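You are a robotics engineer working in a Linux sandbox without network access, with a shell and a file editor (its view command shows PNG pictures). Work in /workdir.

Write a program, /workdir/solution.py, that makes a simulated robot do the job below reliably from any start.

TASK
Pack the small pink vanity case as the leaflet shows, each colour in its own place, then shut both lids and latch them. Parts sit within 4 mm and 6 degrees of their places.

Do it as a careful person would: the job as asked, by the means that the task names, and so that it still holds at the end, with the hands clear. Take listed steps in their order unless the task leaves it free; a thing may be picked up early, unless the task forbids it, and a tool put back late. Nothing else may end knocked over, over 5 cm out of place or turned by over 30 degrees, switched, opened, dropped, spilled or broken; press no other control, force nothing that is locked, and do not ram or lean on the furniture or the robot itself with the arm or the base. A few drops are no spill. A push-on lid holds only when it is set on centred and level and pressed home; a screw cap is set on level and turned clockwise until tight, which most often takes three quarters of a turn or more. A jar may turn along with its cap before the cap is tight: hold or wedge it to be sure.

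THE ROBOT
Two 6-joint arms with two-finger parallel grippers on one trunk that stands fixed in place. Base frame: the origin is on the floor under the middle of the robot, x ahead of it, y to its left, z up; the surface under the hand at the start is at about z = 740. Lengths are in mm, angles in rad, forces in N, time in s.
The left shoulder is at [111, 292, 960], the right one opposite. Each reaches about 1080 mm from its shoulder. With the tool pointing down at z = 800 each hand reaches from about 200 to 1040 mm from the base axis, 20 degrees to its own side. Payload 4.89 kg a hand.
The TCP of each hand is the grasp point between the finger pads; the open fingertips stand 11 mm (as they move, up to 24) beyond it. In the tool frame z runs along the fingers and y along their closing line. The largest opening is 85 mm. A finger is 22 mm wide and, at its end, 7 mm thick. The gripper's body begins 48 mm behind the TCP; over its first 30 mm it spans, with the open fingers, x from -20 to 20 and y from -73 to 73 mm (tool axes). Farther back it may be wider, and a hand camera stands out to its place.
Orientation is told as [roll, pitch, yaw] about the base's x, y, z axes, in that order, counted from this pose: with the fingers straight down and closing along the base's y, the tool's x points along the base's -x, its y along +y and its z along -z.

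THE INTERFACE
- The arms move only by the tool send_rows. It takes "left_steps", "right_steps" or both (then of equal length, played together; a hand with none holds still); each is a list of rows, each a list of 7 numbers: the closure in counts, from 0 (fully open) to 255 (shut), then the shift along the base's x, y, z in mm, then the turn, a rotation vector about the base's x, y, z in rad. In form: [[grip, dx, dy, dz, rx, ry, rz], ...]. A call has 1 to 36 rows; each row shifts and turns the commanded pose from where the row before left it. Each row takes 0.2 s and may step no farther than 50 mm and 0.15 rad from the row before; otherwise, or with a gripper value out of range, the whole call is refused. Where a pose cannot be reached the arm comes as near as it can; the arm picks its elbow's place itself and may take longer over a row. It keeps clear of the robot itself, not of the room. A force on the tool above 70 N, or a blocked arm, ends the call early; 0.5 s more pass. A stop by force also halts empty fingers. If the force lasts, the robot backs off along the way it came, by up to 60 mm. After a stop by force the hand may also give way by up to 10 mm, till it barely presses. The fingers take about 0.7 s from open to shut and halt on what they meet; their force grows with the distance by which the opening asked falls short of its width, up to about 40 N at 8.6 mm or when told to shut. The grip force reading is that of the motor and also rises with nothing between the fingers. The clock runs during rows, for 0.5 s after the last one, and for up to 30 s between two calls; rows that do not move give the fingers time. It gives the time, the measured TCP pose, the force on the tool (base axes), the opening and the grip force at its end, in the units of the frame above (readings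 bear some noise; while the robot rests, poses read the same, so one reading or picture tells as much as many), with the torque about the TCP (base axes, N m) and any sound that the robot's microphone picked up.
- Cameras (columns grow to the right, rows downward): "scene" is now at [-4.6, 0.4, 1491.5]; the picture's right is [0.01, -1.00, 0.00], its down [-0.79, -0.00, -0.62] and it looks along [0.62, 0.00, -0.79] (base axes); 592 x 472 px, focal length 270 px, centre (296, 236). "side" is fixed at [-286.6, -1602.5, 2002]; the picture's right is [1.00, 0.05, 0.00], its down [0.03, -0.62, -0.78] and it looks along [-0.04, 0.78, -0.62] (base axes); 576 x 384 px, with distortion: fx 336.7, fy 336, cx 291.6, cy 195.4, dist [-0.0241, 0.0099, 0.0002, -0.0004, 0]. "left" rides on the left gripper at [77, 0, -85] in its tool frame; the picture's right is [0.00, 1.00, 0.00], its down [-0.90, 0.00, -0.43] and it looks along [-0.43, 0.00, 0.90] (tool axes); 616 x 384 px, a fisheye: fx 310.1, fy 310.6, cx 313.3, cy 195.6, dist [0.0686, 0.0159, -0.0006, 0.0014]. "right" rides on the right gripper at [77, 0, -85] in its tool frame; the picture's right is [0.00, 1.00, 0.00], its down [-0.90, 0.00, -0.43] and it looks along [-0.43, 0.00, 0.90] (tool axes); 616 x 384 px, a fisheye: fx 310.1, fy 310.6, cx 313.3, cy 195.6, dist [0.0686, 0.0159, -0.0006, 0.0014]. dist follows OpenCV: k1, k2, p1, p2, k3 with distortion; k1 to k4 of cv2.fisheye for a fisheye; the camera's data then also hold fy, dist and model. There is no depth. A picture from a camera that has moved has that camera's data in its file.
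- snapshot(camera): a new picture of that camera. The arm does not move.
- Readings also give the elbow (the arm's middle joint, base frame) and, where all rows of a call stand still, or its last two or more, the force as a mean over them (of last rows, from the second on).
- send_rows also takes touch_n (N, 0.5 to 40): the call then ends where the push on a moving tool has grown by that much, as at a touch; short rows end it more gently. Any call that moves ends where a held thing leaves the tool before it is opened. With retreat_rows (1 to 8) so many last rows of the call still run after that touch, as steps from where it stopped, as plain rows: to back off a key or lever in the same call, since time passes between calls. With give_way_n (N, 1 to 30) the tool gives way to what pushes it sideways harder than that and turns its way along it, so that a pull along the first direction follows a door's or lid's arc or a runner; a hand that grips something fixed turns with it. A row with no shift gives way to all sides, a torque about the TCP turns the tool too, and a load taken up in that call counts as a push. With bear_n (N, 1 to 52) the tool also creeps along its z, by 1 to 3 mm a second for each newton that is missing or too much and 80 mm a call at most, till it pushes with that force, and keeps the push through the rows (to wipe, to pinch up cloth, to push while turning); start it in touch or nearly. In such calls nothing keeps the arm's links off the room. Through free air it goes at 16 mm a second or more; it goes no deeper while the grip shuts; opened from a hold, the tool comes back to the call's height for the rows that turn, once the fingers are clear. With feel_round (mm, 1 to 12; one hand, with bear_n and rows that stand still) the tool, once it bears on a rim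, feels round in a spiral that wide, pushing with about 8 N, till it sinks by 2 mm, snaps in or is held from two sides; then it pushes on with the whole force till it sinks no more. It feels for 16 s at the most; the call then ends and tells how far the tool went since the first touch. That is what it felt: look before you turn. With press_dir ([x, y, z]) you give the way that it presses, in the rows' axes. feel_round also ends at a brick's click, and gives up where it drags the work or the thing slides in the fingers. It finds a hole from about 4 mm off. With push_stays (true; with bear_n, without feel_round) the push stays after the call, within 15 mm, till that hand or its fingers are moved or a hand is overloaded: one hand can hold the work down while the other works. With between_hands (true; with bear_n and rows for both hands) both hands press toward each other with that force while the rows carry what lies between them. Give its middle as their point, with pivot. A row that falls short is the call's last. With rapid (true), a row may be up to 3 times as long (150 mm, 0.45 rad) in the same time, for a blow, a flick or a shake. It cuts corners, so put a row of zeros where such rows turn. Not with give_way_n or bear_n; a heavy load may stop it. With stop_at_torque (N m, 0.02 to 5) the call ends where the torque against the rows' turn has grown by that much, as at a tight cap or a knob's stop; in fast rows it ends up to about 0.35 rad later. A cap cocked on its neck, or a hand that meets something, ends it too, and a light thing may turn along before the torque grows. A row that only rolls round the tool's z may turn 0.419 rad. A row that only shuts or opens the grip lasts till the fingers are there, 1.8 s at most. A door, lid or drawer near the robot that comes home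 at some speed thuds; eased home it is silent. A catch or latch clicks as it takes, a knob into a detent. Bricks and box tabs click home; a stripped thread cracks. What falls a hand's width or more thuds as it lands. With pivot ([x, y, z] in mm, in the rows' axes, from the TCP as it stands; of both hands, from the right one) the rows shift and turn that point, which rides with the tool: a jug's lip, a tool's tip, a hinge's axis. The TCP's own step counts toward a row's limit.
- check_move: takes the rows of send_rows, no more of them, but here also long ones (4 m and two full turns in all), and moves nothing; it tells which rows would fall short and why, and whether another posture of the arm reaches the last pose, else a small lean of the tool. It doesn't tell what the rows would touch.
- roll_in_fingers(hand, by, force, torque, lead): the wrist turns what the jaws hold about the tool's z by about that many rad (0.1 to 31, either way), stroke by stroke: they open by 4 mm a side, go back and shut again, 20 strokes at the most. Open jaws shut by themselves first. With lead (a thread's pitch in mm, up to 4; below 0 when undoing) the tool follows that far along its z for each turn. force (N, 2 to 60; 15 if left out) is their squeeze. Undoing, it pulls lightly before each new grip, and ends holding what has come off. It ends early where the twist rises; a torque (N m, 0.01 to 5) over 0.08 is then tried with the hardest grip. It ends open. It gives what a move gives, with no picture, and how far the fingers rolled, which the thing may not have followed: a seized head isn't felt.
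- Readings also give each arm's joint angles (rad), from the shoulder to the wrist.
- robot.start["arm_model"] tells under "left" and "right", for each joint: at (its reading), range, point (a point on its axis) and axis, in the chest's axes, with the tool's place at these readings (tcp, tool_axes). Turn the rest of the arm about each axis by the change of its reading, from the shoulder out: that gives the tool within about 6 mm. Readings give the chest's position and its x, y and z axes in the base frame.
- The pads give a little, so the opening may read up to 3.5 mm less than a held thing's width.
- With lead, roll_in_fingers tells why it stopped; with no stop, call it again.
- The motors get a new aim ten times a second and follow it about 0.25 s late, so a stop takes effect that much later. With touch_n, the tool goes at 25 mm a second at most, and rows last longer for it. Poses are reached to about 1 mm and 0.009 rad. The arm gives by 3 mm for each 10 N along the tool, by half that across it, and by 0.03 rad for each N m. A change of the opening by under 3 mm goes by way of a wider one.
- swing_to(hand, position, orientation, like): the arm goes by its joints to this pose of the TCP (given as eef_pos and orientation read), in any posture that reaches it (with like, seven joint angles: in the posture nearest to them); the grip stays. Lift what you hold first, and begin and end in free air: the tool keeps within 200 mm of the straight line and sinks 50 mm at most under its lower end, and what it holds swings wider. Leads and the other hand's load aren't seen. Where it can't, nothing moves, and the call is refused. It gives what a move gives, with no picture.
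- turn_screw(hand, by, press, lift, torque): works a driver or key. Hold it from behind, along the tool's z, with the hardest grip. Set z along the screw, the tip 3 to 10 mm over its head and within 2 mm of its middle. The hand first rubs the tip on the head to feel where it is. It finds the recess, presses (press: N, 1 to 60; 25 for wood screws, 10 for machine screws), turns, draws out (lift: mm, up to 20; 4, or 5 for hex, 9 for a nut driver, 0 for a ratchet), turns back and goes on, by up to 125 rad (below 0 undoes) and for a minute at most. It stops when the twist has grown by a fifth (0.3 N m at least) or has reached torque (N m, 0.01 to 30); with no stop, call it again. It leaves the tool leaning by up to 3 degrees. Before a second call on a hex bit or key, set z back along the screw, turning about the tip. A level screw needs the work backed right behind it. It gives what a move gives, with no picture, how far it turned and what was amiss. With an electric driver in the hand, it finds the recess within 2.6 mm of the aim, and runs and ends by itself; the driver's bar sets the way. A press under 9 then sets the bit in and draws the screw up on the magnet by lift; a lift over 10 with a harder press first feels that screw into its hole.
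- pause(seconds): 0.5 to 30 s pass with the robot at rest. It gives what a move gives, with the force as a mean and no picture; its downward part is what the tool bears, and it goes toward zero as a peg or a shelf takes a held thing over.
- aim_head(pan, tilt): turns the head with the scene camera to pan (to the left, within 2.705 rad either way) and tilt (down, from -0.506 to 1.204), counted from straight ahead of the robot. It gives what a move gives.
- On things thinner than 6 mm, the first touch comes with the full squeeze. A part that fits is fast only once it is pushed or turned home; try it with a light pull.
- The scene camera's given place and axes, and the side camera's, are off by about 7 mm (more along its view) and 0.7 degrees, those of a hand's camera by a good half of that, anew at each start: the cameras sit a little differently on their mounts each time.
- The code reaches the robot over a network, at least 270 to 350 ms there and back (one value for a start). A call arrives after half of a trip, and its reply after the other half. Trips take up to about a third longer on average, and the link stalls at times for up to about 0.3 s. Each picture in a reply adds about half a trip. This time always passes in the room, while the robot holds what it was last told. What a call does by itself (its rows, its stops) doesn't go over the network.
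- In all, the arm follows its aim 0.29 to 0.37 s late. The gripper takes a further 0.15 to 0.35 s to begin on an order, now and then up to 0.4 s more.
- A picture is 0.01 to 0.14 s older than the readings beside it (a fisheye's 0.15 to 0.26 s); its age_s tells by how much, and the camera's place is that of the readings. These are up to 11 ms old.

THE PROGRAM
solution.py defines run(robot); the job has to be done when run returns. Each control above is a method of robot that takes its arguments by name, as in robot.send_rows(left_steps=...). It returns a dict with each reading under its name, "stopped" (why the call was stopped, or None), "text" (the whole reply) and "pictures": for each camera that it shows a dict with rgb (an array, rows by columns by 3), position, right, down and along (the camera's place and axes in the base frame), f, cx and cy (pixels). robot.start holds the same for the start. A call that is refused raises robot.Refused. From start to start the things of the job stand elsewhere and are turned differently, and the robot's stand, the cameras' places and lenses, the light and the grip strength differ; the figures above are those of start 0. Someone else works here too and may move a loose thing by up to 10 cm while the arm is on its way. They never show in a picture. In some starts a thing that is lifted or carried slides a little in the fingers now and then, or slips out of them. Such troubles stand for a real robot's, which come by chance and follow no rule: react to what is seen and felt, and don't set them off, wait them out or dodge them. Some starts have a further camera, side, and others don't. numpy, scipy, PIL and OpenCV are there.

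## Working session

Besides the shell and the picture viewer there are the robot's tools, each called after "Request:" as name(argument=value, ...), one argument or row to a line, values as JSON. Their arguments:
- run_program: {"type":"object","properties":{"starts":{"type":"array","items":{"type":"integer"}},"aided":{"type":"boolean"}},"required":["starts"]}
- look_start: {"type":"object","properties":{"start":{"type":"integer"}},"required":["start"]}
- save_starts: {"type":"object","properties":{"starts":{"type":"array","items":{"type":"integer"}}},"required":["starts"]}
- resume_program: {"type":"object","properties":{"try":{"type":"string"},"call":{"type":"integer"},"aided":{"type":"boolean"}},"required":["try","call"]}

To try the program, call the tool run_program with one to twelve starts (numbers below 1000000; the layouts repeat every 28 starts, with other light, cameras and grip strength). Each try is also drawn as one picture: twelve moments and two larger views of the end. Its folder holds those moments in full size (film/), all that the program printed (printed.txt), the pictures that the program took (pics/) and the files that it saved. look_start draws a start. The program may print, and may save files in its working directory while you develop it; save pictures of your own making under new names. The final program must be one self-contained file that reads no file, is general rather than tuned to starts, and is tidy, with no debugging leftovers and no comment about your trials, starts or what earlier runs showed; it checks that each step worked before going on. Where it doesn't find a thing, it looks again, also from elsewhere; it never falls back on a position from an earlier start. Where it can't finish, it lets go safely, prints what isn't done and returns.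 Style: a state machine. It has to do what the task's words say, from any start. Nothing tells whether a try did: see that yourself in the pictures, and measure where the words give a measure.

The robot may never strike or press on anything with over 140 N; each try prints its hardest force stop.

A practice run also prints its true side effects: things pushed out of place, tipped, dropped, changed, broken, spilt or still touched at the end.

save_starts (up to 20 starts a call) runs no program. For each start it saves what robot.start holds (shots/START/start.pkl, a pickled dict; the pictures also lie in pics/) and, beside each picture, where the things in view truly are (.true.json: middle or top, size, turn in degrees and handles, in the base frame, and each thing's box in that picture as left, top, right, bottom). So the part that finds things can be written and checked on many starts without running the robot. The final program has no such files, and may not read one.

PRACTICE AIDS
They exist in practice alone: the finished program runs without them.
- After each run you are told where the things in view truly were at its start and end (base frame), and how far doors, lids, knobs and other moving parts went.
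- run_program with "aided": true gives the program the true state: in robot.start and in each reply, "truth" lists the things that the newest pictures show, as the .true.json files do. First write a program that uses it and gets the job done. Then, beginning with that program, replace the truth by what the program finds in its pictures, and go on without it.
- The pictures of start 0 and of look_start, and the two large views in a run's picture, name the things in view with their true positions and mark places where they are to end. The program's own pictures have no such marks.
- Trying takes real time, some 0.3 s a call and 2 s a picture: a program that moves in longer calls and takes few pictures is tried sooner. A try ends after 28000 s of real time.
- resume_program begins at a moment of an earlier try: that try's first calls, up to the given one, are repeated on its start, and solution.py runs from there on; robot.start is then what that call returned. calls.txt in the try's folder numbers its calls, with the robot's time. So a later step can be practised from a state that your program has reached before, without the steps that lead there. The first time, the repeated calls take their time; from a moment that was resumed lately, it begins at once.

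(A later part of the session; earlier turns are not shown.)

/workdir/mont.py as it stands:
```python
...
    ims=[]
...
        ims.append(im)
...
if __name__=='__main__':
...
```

View /workdir/v/a.png

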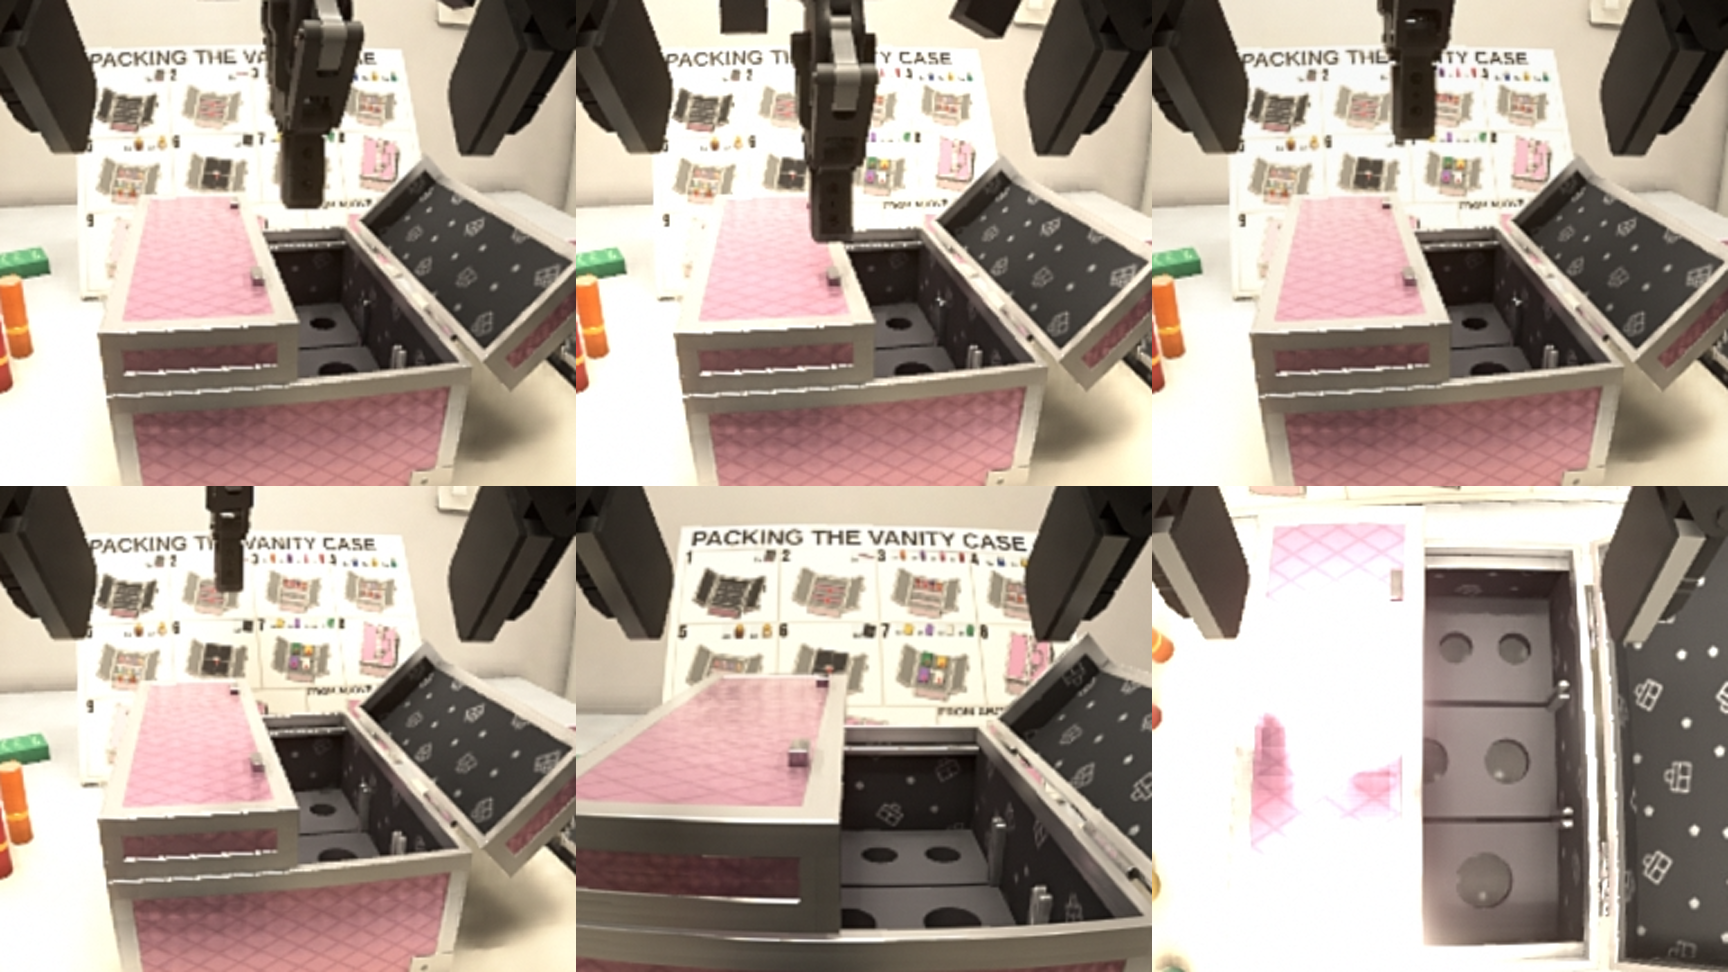

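```bash
cd /workdir; tail -2 runs/011_start0/calls.txt; sed -i 's/a.go(W(x,-80,939),step=20);a.show(.pre.)/a.go(W(x,-80,950),step=20);a.go(W(x,-80,939),step=3);a.p,a.R=a.pose();a.go(W(x,-80,939),R,step=3);a.show("pre")/' solution.py; grep -c 'a.p,a.R=a.pose()' solution.py
```

```text
60 108.0 s send_rows
61 108.3 s snapshot
1
```

Request:
resume_program(
  try="runs/011_start0",
  call=61,
)

```text
start 0: the program ran to its end; ended at 180 s after 41 calls; force stops 0; side effects: none; picture: runs/013_start0/film.png
truly, at the start (base frame, mm): case divider middle [646.0, -367.0, 776.0], turned -90.0 degrees; case divider middle [684.0, -367.0, 776.0], turned -90.0 degrees; matte lip colour middle [565.0, 168.0, 782.0], turned -179.0 degrees; matte lip colour middle [520.0, 482.0, 776.0], turned 51.0 degrees; matte lip colour middle [585.0, 230.0, 782.0], turned -17.0 degrees; matte lip colour middle [619.0, 164.0, 782.0], turned 158.0 degrees; nail lacquer middle [365.0, 138.0, 782.0], turned 94.0 degrees; nail lacquer middle [438.0, 164.0, 782.0], turned -16.0 degrees; nail lacquer middle [633.0, 353.0, 782.0], turned -172.0 degrees; skin tint middle [465.0, 287.0, 782.0], turned -5.0 degrees; skin tint middle [496.0, 460.0, 758.0], turned 179.0 degrees; small lift-out tray middle [508.0, -386.0, 766.0], turned 89.0 degrees; wispy lash box middle [827.0, 234.0, 750.0], turned -156.0 degrees; cotton pad box middle [715.0, 236.0, 755.0], turned 83.0 degrees; brow palette middle [421.0, 481.0, 750.0], turned -82.0 degrees; hoop earring box middle [637.0, 434.0, 754.0], turned -153.0 degrees
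truly, at the end (base frame, mm): case divider middle [647.0, -367.0, 776.0], turned -90.0 degrees; case divider middle [685.0, -367.0, 776.0], turned -90.0 degrees; matte lip colour middle [565.0, 168.0, 782.0], turned -180.0 degrees; matte lip colour middle [520.0, 482.0, 776.0], turned 51.0 degrees; matte lip colour middle [585.0, 230.0, 782.0], turned -17.0 degrees; matte lip colour middle [619.0, 164.0, 782.0], turned 157.0 degrees; nail lacquer middle [365.0, 138.0, 782.0], turned 94.0 degrees; nail lacquer middle [438.0, 164.0, 782.0], turned -16.0 degrees; nail lacquer middle [633.0, 353.0, 782.0], turned -172.0 degrees; skin tint middle [465.0, 287.0, 782.0], turned -5.0 degrees; skin tint middle [496.0, 460.0, 758.0], turned 179.0 degrees; small lift-out tray middle [508.0, -386.0, 766.0], turned 89.0 degrees; wispy lash box middle [827.0, 234.0, 750.0], turned -156.0 degrees; cotton pad box middle [715.0, 236.0, 755.0], turned 83.0 degrees; brow palette middle [421.0, 481.0, 750.0], turned -82.0 degrees; hoop earring box middle [637.0, 434.0, 754.0], turned -153.0 degrees
 F [ 0.7  0.4 -0.3] M [0.01, 0.03, 0.0] w 0.0 32.1  []
diag t 126.5 p [608.5 -31.  921.5] e [ 0.19 -0.26 -0.5 ] [ 1.99  2.01 -2.99] F [ 0.4 -0.4 -0.1] M [-0.03, -0.01, 0.01] w 0.0 32.6  ['heard: click']
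press t 128.8 p [608.4 -32.3 918.4] e [ 0.09 -1.56 -0.6 ] [ 3.99  2.02 -0.99] F [ 0.3 -0.6  0.6] M [-0.02, -0.01, -0.04] w 0.0 32.1  []
press t 130.5 p [608.3 -32.1 914.6] e [-0.01 -1.36 -1.4 ] [ 1.99  2.01 -0.99] F [-0.2 -0.4  0.1] M [-0.01, 0.01, -0.01] w 0.0 32.0  []
press t 132.2 p [609.1 -32.  914.1] e [ 0.79 -1.26  1.1 ] [-0.01  2.   -3.  ] F [-0.2 -3.6  0.8] M [-0.07, 0.0, -0.02] w 0.0 29.6  []
press t 133.9 p [608.8 -32.  912.8] e [ 0.49 -1.26  2.8 ] [ 2.    0.01 -3.  ] F [-1.3 -2.1  8.8] M [-0.09, 0.02, 0.02] w 0.0 29.8  []
press t 135.5 p [608.7 -31.9 912.8] e [ 0.39 -1.16  5.8 ] [ 0.02 -5.   -3.  ] F [ 0.2 -3.6 15.4] M [-0.08, -0.01, 0.01] w 0.0 30.0  []
press t 137.3 p [608.7 -31.9 912.7] e [ 0.39 -1.16  8.7 ] [ 0.04 -7.   -2.  ] F [-1.6 -5.8 20.6] M [-0.11, 0.03, 0.0] w 0.0 29.7  []
press hard t 139.6 p [608.7 -31.9 912.6] e [ 0.39 -1.16 14.6 ] [ 2.04 -6.99 -2.  ] F [-6.9 -4.4 33.7] M [-0.16, 0.13, 0.0] w 0.0 29.9  []
pre t 148.8 p [ 459.4 -125.9  938.2] e [ 0.5  -0.24 -0.8 ] [ 2.    0.01 -3.  ] F [-0.1 -0.1  0.1] M [0.01, 0.0, 0.05] w 0.0 31.7  []
sweep t 152.3 p [458.1 -56.6 938.8] e [-0.36 -0.94 -0.2 ] [ 2.    0.01 -3.  ] F [-0.6 -1.1 -0.5] M [-0.01, 0.02, 0.02] w 0.0 30.7  []
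diag t 155.6 p [457.9 -33.7 921.9] e [-0.41 -2.03 -0.1 ] [-2.   -0.01 -3.  ] F [ 0.8 -2.9  0.7] M [-0.06, -0.01, -0.03] w 0.0 29.8  []
press t 157.8 p [457.9 -33.3 919.2] e [-0.41 -1.63  0.2 ] [ 2.    0.01 -3.  ] F [-0.2 -0.3  1.3] M [0.0, -0.01, 0.02] w 0.0 31.6  ['heard: click']
press t 159.5 p [457.8 -32.7 916.5] e [-0.51 -1.03  0.5 ] [ 2.    0.01 -3.  ] F [-0.3 -0.7 -0.5] M [-0.01, 0.01, 0.0] w 0.0 32.1  []
press t 161.2 p [458.2 -32.5 912.8] e [-0.11 -0.83 -0.2 ] [ 2.    0.01 -3.  ] F [-0.6 -1.1  0.1] M [0.01, -0.01, 0.01] w 0.0 29.9  []
press t 162.8 p [458.2 -32.8 912.7] e [-0.11 -1.13  2.7 ] [ 0.  0. -3.] F [-1.3 -4.8  8.5] M [-0.12, 0.03, 0.03] w 0.0 29.9  []
press t 164.5 p [458.2 -32.9 912.7] e [-0.11 -1.23  5.7 ] [ 2.01 -1.99 -3.  ] F [-1.6 -2.  14.1] M [-0.12, 0.06, 0.01] w 0.0 30.1  []
press t 166.1 p [458.2 -32.8 912.6] e [-0.11 -1.13  8.6 ] [ 2.01 -1.99 -3.  ] F [-3.2 -1.8 19. ] M [-0.09, 0.1, -0.02] w 0.0 29.4  []
press hard t 168.3 p [458.2 -32.8 912.5] e [-0.11 -1.13 14.5 ] [ 2.02 -2.99 -2.  ] F [-6.4 -4.4 33.8] M [-0.12, 0.16, -0.03] w 0.0 29.8  []
```

```bash
cd /workdir;  D=$(ls -d runs/*_start0|tail -1); head -3 $D/printed.txt; python3 -c "
from mont import mont
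import cv2
mont([cv2.imread(f'$D/{i}.png')[::-1,::-1] for i in 'a10 a11 a12 a02 b0 b1'.split()],'v/a.png',3,(150,60,470,330),1.6)"
```

```text
pre t 119.8 p [ 609.  -125.1  937.9] e [ 0.11 -0.37 -1.1 ] [ 3.99  2.02 -2.99] F [ 0.  -0.2  0. ] M [-0.02, 0.0, -0.01] w 0.0 31.8  []
sweep t 123.2 p [608.6 -54.6 938.2] e [ 0.14  0.13 -0.8 ] [ 1.99  2.01 -2.99] F [ 0.7  0.4 -0.3] M [0.01, 0.03, 0.0] w 0.0 32.1  []
diag t 126.5 p [608.5 -31.  921.5] e [ 0.19 -0.26 -0.5 ] [ 1.99  2.01 -2.99] F [ 0.4 -0.4 -0.1] M [-0.03, -0.01, 0.01] w 0.0 32.6  ['heard: click']
```

View /workdir/v/a.png

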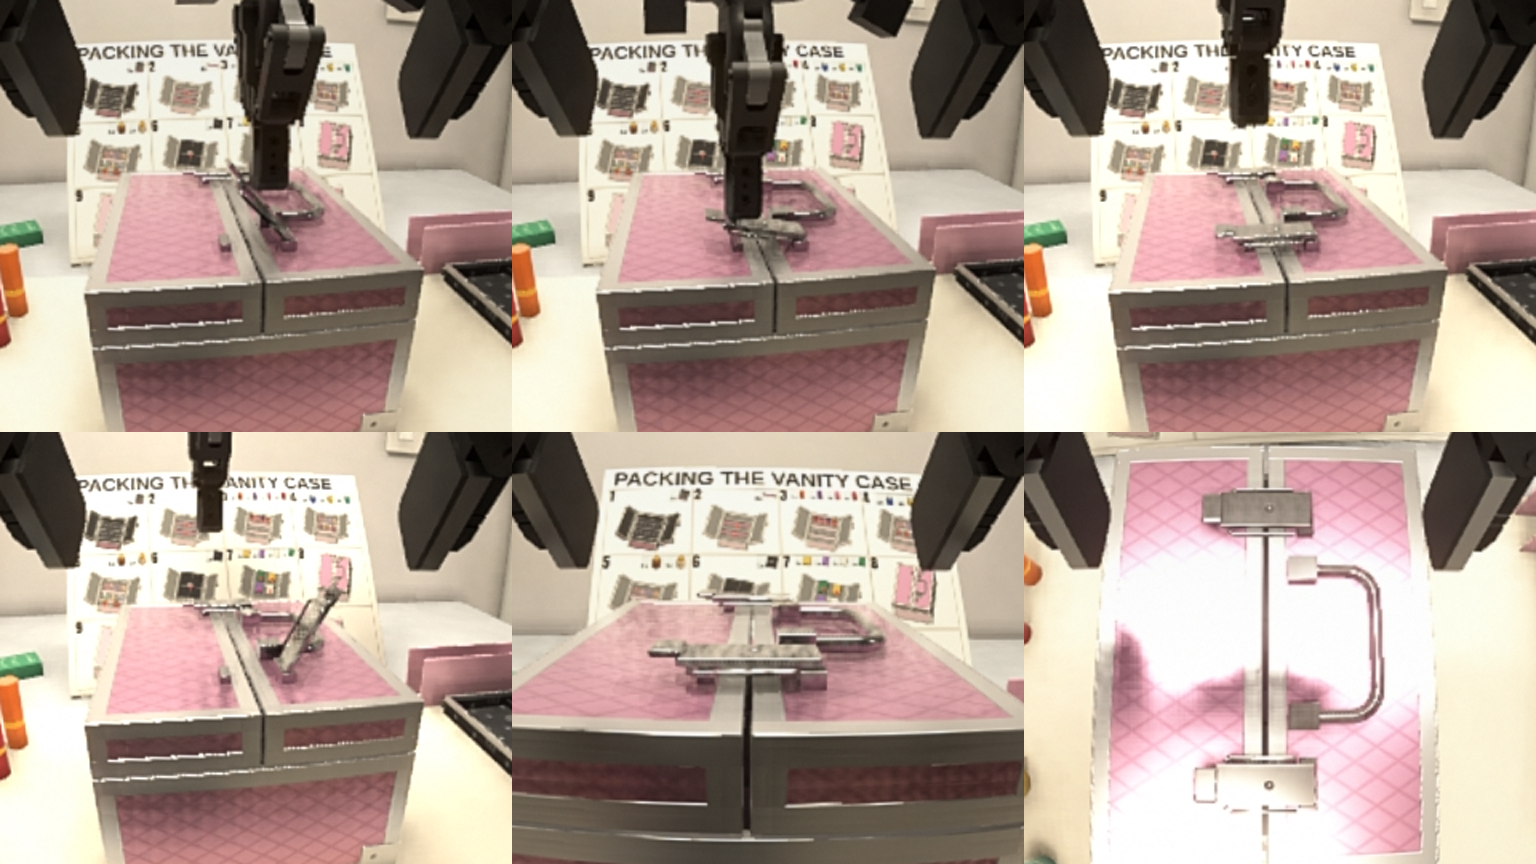

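```bash
cd /workdir; ls; cat cam.py; cat lib1.py; cat mont.py; cat summ.py
```

```text
ba.py
cam.py
fit1.py
lib0.py
lib1.py
m006.pkl
mont.py
pics
runs
shots
solution.py
start0
summ.py
t1.py
t2.py
t3.py
t4.py
t5.py
t6.py
v
import numpy as np, cv2, pickle
def load(f): return pickle.load(open(f,'rb'))
class Cam:
    def __init__(s,p):
        s.p=p; s.C=np.array(p['position'],float); M=np.array([p['right'],p['down'],p['along']],float)
        u,_,vt=np.linalg.svd(M); s.M=u@vt
        s.f=np.array([p['f'],p.get('fy',p['f'])]); s.c=np.array([p['cx'],p['cy']]); s.k=np.array(p.get('dist',[0]*4)); s.fish=p.get('model')=='fisheye'
        s.rgb=p.get('rgb')
    def proj(s,P):
        q=(np.asarray(P,float)-s.C)@s.M.T
        if not s.fish: return q[...,:2]/q[...,2:]*s.f+s.c
        r=np.hypot(q[...,0],q[...,1])+1e-12; t=np.arctan2(r,q[...,2]); t2=t*t; k=s.k
        d=t*(1+t2*(k[0]+t2*(k[1]+t2*(k[2]+t2*k[3]))))
        return q[...,:2]*(d/r)[...,None]*s.f+s.c
    def ray(s,uv):
        x=(np.asarray(uv,float)-s.c)/s.f
        if not s.fish: q=np.concatenate([x,np.ones_like(x[...,:1])],-1)
        else:
            d=np.linalg.norm(x,axis=-1)+1e-12; t=d.copy(); k=s.k
            for _ in range(12):
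                t2=t*t; t=d/(1+t2*(k[0]+t2*(k[1]+t2*(k[2]+t2*k[3]))))
            q=np.concatenate([x*(np.sin(t)/d)[...,None],np.cos(t)[...,None]],-1)
        q=q@s.M; return q/np.linalg.norm(q,axis=-1,keepdims=True)
    def onz(s,uv,z):
        r=s.ray(uv); return s.C+r*((z-s.C[2])/r[...,2])[...,None]
    def plane(s,o,ex,ey,w,h,img=None):
        g=np.array(o)+np.arange(w)[None,:,None]*np.array(ex)+np.arange(h)[:,None,None]*np.array(ey)
        uv=s.proj(g).astype(np.float32)
        return cv2.remap(s.rgb if img is None else img,uv[...,0],uv[...,1],cv2.INTER_CUBIC)
def tri(cams,uvs):
    A=np.zeros((3,3));b=np.zeros(3)
    for c,u in zip(cams,uvs):
        r=c.ray(u);P=np.eye(3)-np.outer(r,r);A+=P;b+=P@c.C
    X=np.linalg.solve(A,b); return X,[np.round(c.proj(X)-u,1) for c,u in zip(cams,uvs)]
import numpy as np, cv2, pickle, math
from scipy.spatial.transform import Rotation as Rot
np.set_printoptions(precision=2,suppress=True,linewidth=150)
R0=np.diag([-1.,1.,-1.])
def rv(v): return Rot.from_rotvec(v).as_matrix()
def ori(roll=0,pitch=0,yaw=0): return Rot.from_euler('xyz',[roll,pitch,yaw]).as_matrix()@R0
CAMP=np.array([77.,0,-85]); CAMA=math.atan2(0.4318,0.902)
def campose(C,look,yaw=0):
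    R=ori(0,-(look-CAMA),yaw)
    return np.array(C,float)-R@CAMP,R
def lookat(T,dist,look,yaw):
    a=np.array([math.sin(look)*math.cos(yaw),math.sin(look)*math.sin(yaw),-math.cos(look)])
    return campose(np.array(T,float)-dist*a,look,yaw)
class Arm:
    def __init__(s,robot,h):
        s.r=robot;s.h=h;s.last=robot.start;s.p,s.R=s.pose();s.g=int(np.clip((85-s.last[h+'_opening'])*3,0,255))
        if s.last[h+'_finger_force']>5: s.g=255
    def pose(s): return np.array(s.last[s.h+'_eef_pos'],float), ori(*s.last[s.h+'_orientation'])
    @property
    def F(s): return np.array(s.last[s.h+'_ft_force'])
    def show(s,tag):
        p,R=s.pose(); print(tag,'t',s.last['t'],'p',p,'e',p-s.p,1000*Rot.from_matrix(R@s.R.T).as_rotvec(),'F',s.F,'M',s.last[s.h+'_moment'],'w',s.last[s.h+'_opening'],s.last[s.h+'_finger_force'],(s.last['stopped'] or '')[:70],[l for l in s.last['text'].split('\n') if ':' not in l or 'sound' in l or 'heard' in l])
    def path(s,poses,step=40,astep=.12,**k):
        rows=[];p0,Ra=s.p,s.R
        for p,R in poses:
            R=Ra if R is None else R
            d=np.array(p,float)-p0; w=Rot.from_matrix(R@Ra.T).as_rotvec()
            n=max(1,math.ceil(np.linalg.norm(d)/step),math.ceil(np.linalg.norm(w)/astep))
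            rows+=[[s.g,*map(float,d/n),*map(float,w/n)]]*n; p0,Ra=np.array(p,float),R
        for i in range(0,len(rows),36):
            s.last=s.r.send_rows(**{s.h+'_steps':rows[i:i+36]},**k)
            if s.last['stopped']:
                s.p,s.R=s.pose(); return False
        s.p,s.R=p0,Ra; return True
    def go(s,p,R=None,**k): return s.path([(p,R)],**k)
    def by(s,d,**k): return s.go(s.p+d,**k)
    def trim(s,n=2):
        for i in range(n):
            p,R=s.pose();d=s.p-p;w=Rot.from_matrix(s.R@R.T).as_rotvec()
            if np.linalg.norm(d)<.5 and np.linalg.norm(w)<.004: break
            s.last=s.r.send_rows(**{s.h+'_steps':[[s.g,*map(float,d*.35),*map(float,w*.35)]]*2})
    def grip(s,w):
        s.g=int(np.clip(round((85-w)*3),0,255)); s.last=s.r.send_rows(**{s.h+'_steps':[[s.g,0,0,0,0,0,0]]})
    def snap(s,name,c=None):
        c=c or s.h
        r=s.r.snapshot(camera=c); p=r['pictures'][c]
        pickle.dump({'pic':p,'truth':r.get('truth'),'pose':{s.h:s.pose()}},open(name+'.pkl','wb'))
        cv2.imwrite(name+'.png',p['rgb'][:,:,::-1]); s.truth=r.get('truth'); return p
    def tr(s,w):
        for t in s.truth or []:
            if w in t['name']: print('   truth',t['name'],t['centre'],t['yaw'],t['tilt'],t['foot_top_z'])
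CY=0.0062;CR=rv([0,0,CY]);CP=np.array([533.4,-45.2,0])
def W(*p): return CP+CR@np.array(p,float)
import sys,cv2,numpy as np
def mont(files,out,cols=3,crop=None,scale=1):
    ims=[]
    for f in files:
        im=cv2.imread(f) if isinstance(f,str) else f
        if crop: im=im[crop[1]:crop[3],crop[0]:crop[2]]
        if scale!=1: im=cv2.resize(im,None,fx=scale,fy=scale,interpolation=cv2.INTER_CUBIC)
        ims.append(im)
    h=max(i.shape[0] for i in ims);w=max(i.shape[1] for i in ims)
    rows=(len(ims)+cols-1)//cols
    M=np.zeros((rows*h,cols*w,3),np.uint8)
    for k,i in enumerate(ims):
        M[k//cols*h:k//cols*h+i.shape[0],k%cols*w:k%cols*w+i.shape[1]]=i
    cv2.imwrite(out,M)
if __name__=='__main__':
    mont(sys.argv[4:],sys.argv[1],int(sys.argv[2]),None,float(sys.argv[3]))
import json,glob,pickle,sys
def truth(s):
    out=[]
    for f in sorted(glob.glob(f'shots/{s}/pics/*.true.json')):
        for t in json.load(open(f))['things']:
            if not any(o['name']==t['name'] and o.get('centre')==t.get('centre') for o in out): out.append(t)
    return out
if __name__=='__main__':
  for s in range(28):
    T=truth(s)
    d=pickle.load(open(f'shots/{s}/start.pkl','rb'))
    print(s,len(T),list(d['pictures']),'f',d['pictures']['scene']['f'],d['pictures']['scene']['rgb'].shape,d['pictures']['left']['f'],d['pictures']['left']['rgb'].shape,d['left_eef_pos'],d['right_eef_pos'])
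    for t in T:
        if 'tray' in t['name'] or 'divider' in t['name'] or t['tilt']>8 or not any(w in t['name'] for w in ['lip','nail','tint','box','palette']): print('    ',t['name'],t['centre'],t['yaw'],t['tilt'],t['foot_top_z'])
```

```bash
cd /workdir; cat fit1.py; cat t2.py; cat t6.py; ls runs
```

```text
from cam import *
from scipy.optimize import least_squares
from scipy.spatial.transform import Rotation as Rot
from scipy.ndimage import map_coordinates,gaussian_filter1d
def corrected(p,m):
    c=Cam(p); M=c.M.copy()
    c.C=c.C+m[:3]@M; c.M=Rot.from_rotvec(m[3:6]).as_matrix().T@M
    if len(m)>6: c.f=c.f*(1+m[6]); c.c=c.c+m[7:9]
    return c
ang=np.arange(24)*np.pi/12; U=np.c_[np.cos(ang),np.sin(ang),0*ang]
def model(g):
    rowx,py,r,slot=g[0:2],g[2:5],g[5:8],g[8:10]
    H=[(rowx[0],k*py[0],r[0]) for k in(-1.5,-.5,.5,1.5)]+[(0,k*py[1],r[1]) for k in(-1,0,1)]+[(rowx[1],k*py[2],r[2]) for k in(-.5,.5)]
    P=[np.array([x,y,0])+U*r for x,y,r in H];N=[U]*9;K=[np.zeros(24*9)]
    ys=np.linspace(-70,70,29)
    for s in slot: P.append(np.c_[ys*0+s,ys,ys*0]);N.append(np.tile([1,0,0],(29,1)));K.append(np.ones(29))
    return np.concatenate(P),np.concatenate(N),np.concatenate(K)
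def world(P,c,vec=False):
    R=Rot.from_rotvec([0,0,c[3]]).as_matrix(); return P@R.T+(0 if vec else c[:3])
def measure(cam,gray,P,N,K,w):
    t=np.arange(-w-2,w+2.01,.25)
    uv=cam.proj(P[:,None]+N[:,None]*t[None,:,None])
    I=map_coordinates(gray,[uv[...,1],uv[...,0]],order=3,mode='nearest')
    g=np.where(K[:,None]==0,gaussian_filter1d(I,2,order=1),gaussian_filter1d(I,4,order=2)*4)
    g[:,:8]=-9;g[:,-8:]=-9
    j=g.argmax(1);i=np.arange(len(j));a,b,c=g[i,j-1],g[i,j],g[i,j+1]
    d=t[j]+.25*.5*(a-c)/(a-2*b+c-1e-9)
    u=cam.proj(P+N*d[:,None]); T=np.cross(N,[0,0,1.]); tt=cam.proj(P+N*d[:,None]+T)-u; n=np.c_[tt[:,1],-tt[:,0]];n/=np.linalg.norm(n,axis=1,keepdims=True)
    ok=(j>8)&(j<len(t)-9)&(b>0.5)&(u[:,0]>3)&(u[:,0]<612)&(u[:,1]>3)&(u[:,1]<380)
    return u,n,ok
def coarse(cam,gray,P,N,K):
    best=None
    gs=cv2.GaussianBlur(gray,(0,0),1)
    S=lambda Q:(lambda uv:map_coordinates(gs,[uv[...,1],uv[...,0]],order=1,mode='nearest'))(cam.proj(Q))
    d=np.stack(np.meshgrid(np.arange(-15,16,1.),np.arange(-15,16,1.),[0]),-1).reshape(-1,1,3)
    sc=np.clip(S(P+N*2+d)-S(P+d-N*1.5*(1-K[:,None])),-10,15).sum(1); return d[sc.argmax(),0]
def fit(files,g,case,freeg=True,intr=False):
    pics=[load(f)['pic'] for f in files]; G=[cv2.cvtColor(p['rgb'],cv2.COLOR_RGB2GRAY).astype(np.float32) for p in pics]
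    nm=9 if intr else 6
    x=np.r_[np.zeros(nm),case,g]
    for it,w in enumerate([3,2.5,1.5,1.5]):
        m,c,g=x[:nm],x[nm:nm+4],x[nm+4:];P,N,K=model(g);P=world(P,c);N=world(N,c,1)
        obs=[]
        for p,gr in zip(pics,G):
            cam=corrected(p,m); off=coarse(cam,gr,P,N,K) if it==0 else 0
            obs.append(measure(cam,gr,P+off,N,K,w))
        def res(x,split=False):
            P=world(model(x[nm+4:] if freeg else g)[0],x[nm:nm+4]); r=[np.sum((corrected(p,x[:nm]).proj(P[ok])-u[ok])*n[ok],1) for p,(u,n,ok) in zip(pics,obs)]
            return r if split else np.concatenate(r)
        x=least_squares(res,x,loss='soft_l1',f_scale=.3,x_scale='jac',max_nfev=40).x
    np.set_printoptions(precision=3,suppress=True,linewidth=150)
    print('mount',x[:3],np.degrees(x[3:6]),x[6:nm],'case',x[nm:nm+4],'geom',x[nm+4:])
    P=world(model(x[nm+4:])[0],x[nm:nm+4])
    for p,(u,n,ok),r in zip(pics,obs,res(x,1)):
        cam=corrected(p,x[:nm]); J=np.stack([np.sum((cam.proj(P[ok]+e)-cam.proj(P[ok]))*n[ok],1) for e in np.eye(3)[:2]],1)
        print('  n',ok.sum(),'med',np.median(abs(r)).round(2),'shift',np.linalg.lstsq(J,-np.clip(r,-1.5,1.5))[0])
    return x
if __name__=='__main__':
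    D='runs/006_start0/';g=[83,-83,43,57,81,12.3,15.7,19,41,-41]
    R=[D+f'c{i:02d}.pkl' for i in range(11)];L=[D+f'c{i:02d}.pkl' for i in range(19,24)]
    fit(R,g,[533,-45,765,0],intr=True)
    a=fit(R,g,[533,-45,765,0]);b=fit(L,g,[533,-45,765,0])
    pickle.dump((a,b),open('m006.pkl','wb'))
from fit1 import *
from mont import mont
D='runs/006_start0/'
a,b=load('m006.pkl')
CASE=np.array([533.4,-45.2,0,0.0062])
def getcam(i):
    c=corrected(load(D+f'c{i:02d}.pkl')['pic'],(a if i<19 else b)[:6])
    R=Rot.from_rotvec([0,0,CASE[3]]).as_matrix(); c.C=(c.C-CASE[:3])@R; c.M=c.M@R; return c
def sect(c,ax,val,ur,vr,s=4,gam=0.7):
    # ax: normal axis; ur,vr: (axis,from,to)
    o=np.zeros(3);o[ax]=val;o[ur[0]]=ur[1];o[vr[0]]=vr[1]
    ex=np.zeros(3);ex[ur[0]]=np.sign(ur[2]-ur[1])/s;ey=np.zeros(3);ey[vr[0]]=np.sign(vr[2]-vr[1])/s
    w=int(abs(ur[2]-ur[1])*s);h=int(abs(vr[2]-vr[1])*s)
    im=c.plane(o,ex,ey,w,h); im=(255*(im/255.)**gam).astype(np.uint8)[:,:,::-1].copy()
    ov=im.copy()
    for u in range(int(min(ur[1:])//10*10),int(max(ur[1:]))+1,10):
        k=int(abs(u-ur[1])*s);cv2.line(ov,(k,0),(k,h),(255,160,0))
        if u%20==0 or s>4: cv2.putText(im,str(u),(k-10,12),0,.36,(0,0,255));cv2.putText(ov,str(u),(k-10,12),0,.36,(0,0,255))
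    for v in range(int(min(vr[1:])//10*10),int(max(vr[1:]))+1,10):
        k=int(abs(v-vr[1])*s);cv2.line(ov,(0,k),(w,k),(255,160,0));cv2.putText(im,str(v),(0,k+4),0,.36,(0,0,255));cv2.putText(ov,str(v),(0,k+4),0,.36,(0,0,255))
    return cv2.addWeighted(im,.7,ov,.3,0)
if __name__=='__main__':
    ims=[sect(getcam(i),2,840,(1,110,-110),(0,140,-140),2.8) for i in [0,1,5,4,8,21]]
    mont(ims,'v/a.png',3)
from t2 import *
def gc(f,m):
    c=corrected(load(f)['pic'],m[:6]);R=Rot.from_rotvec([0,0,CASE[3]]).as_matrix(); c.C=(c.C-CASE[:3])@R; c.M=c.M@R; return c
if __name__=='__main__':
  D='runs/011_start0/'
  ims=[sect(gc(D+'b0.pkl',b),0,-96,(1,40,-80),(2,950,860),5,1),sect(gc(D+'b2.pkl',b),1,-22,(0,120,-120),(2,950,860),4,1),sect(gc(D+'b3.pkl',b),2,884,(1,40,-80),(0,-30,-120),5,1.5)]
  cv2.imwrite('v/a.png',np.hstack(ims[::2]))
  im=cv2.imread('v/a.png');mont([im,ims[1]],'v/a.png',1)
002_start1
004_start0
005_start0
006_start0
007_start0
008_start0
009_start0
010_start0
010_start15
010_start28
011_start0
012_start0
013_start0
```

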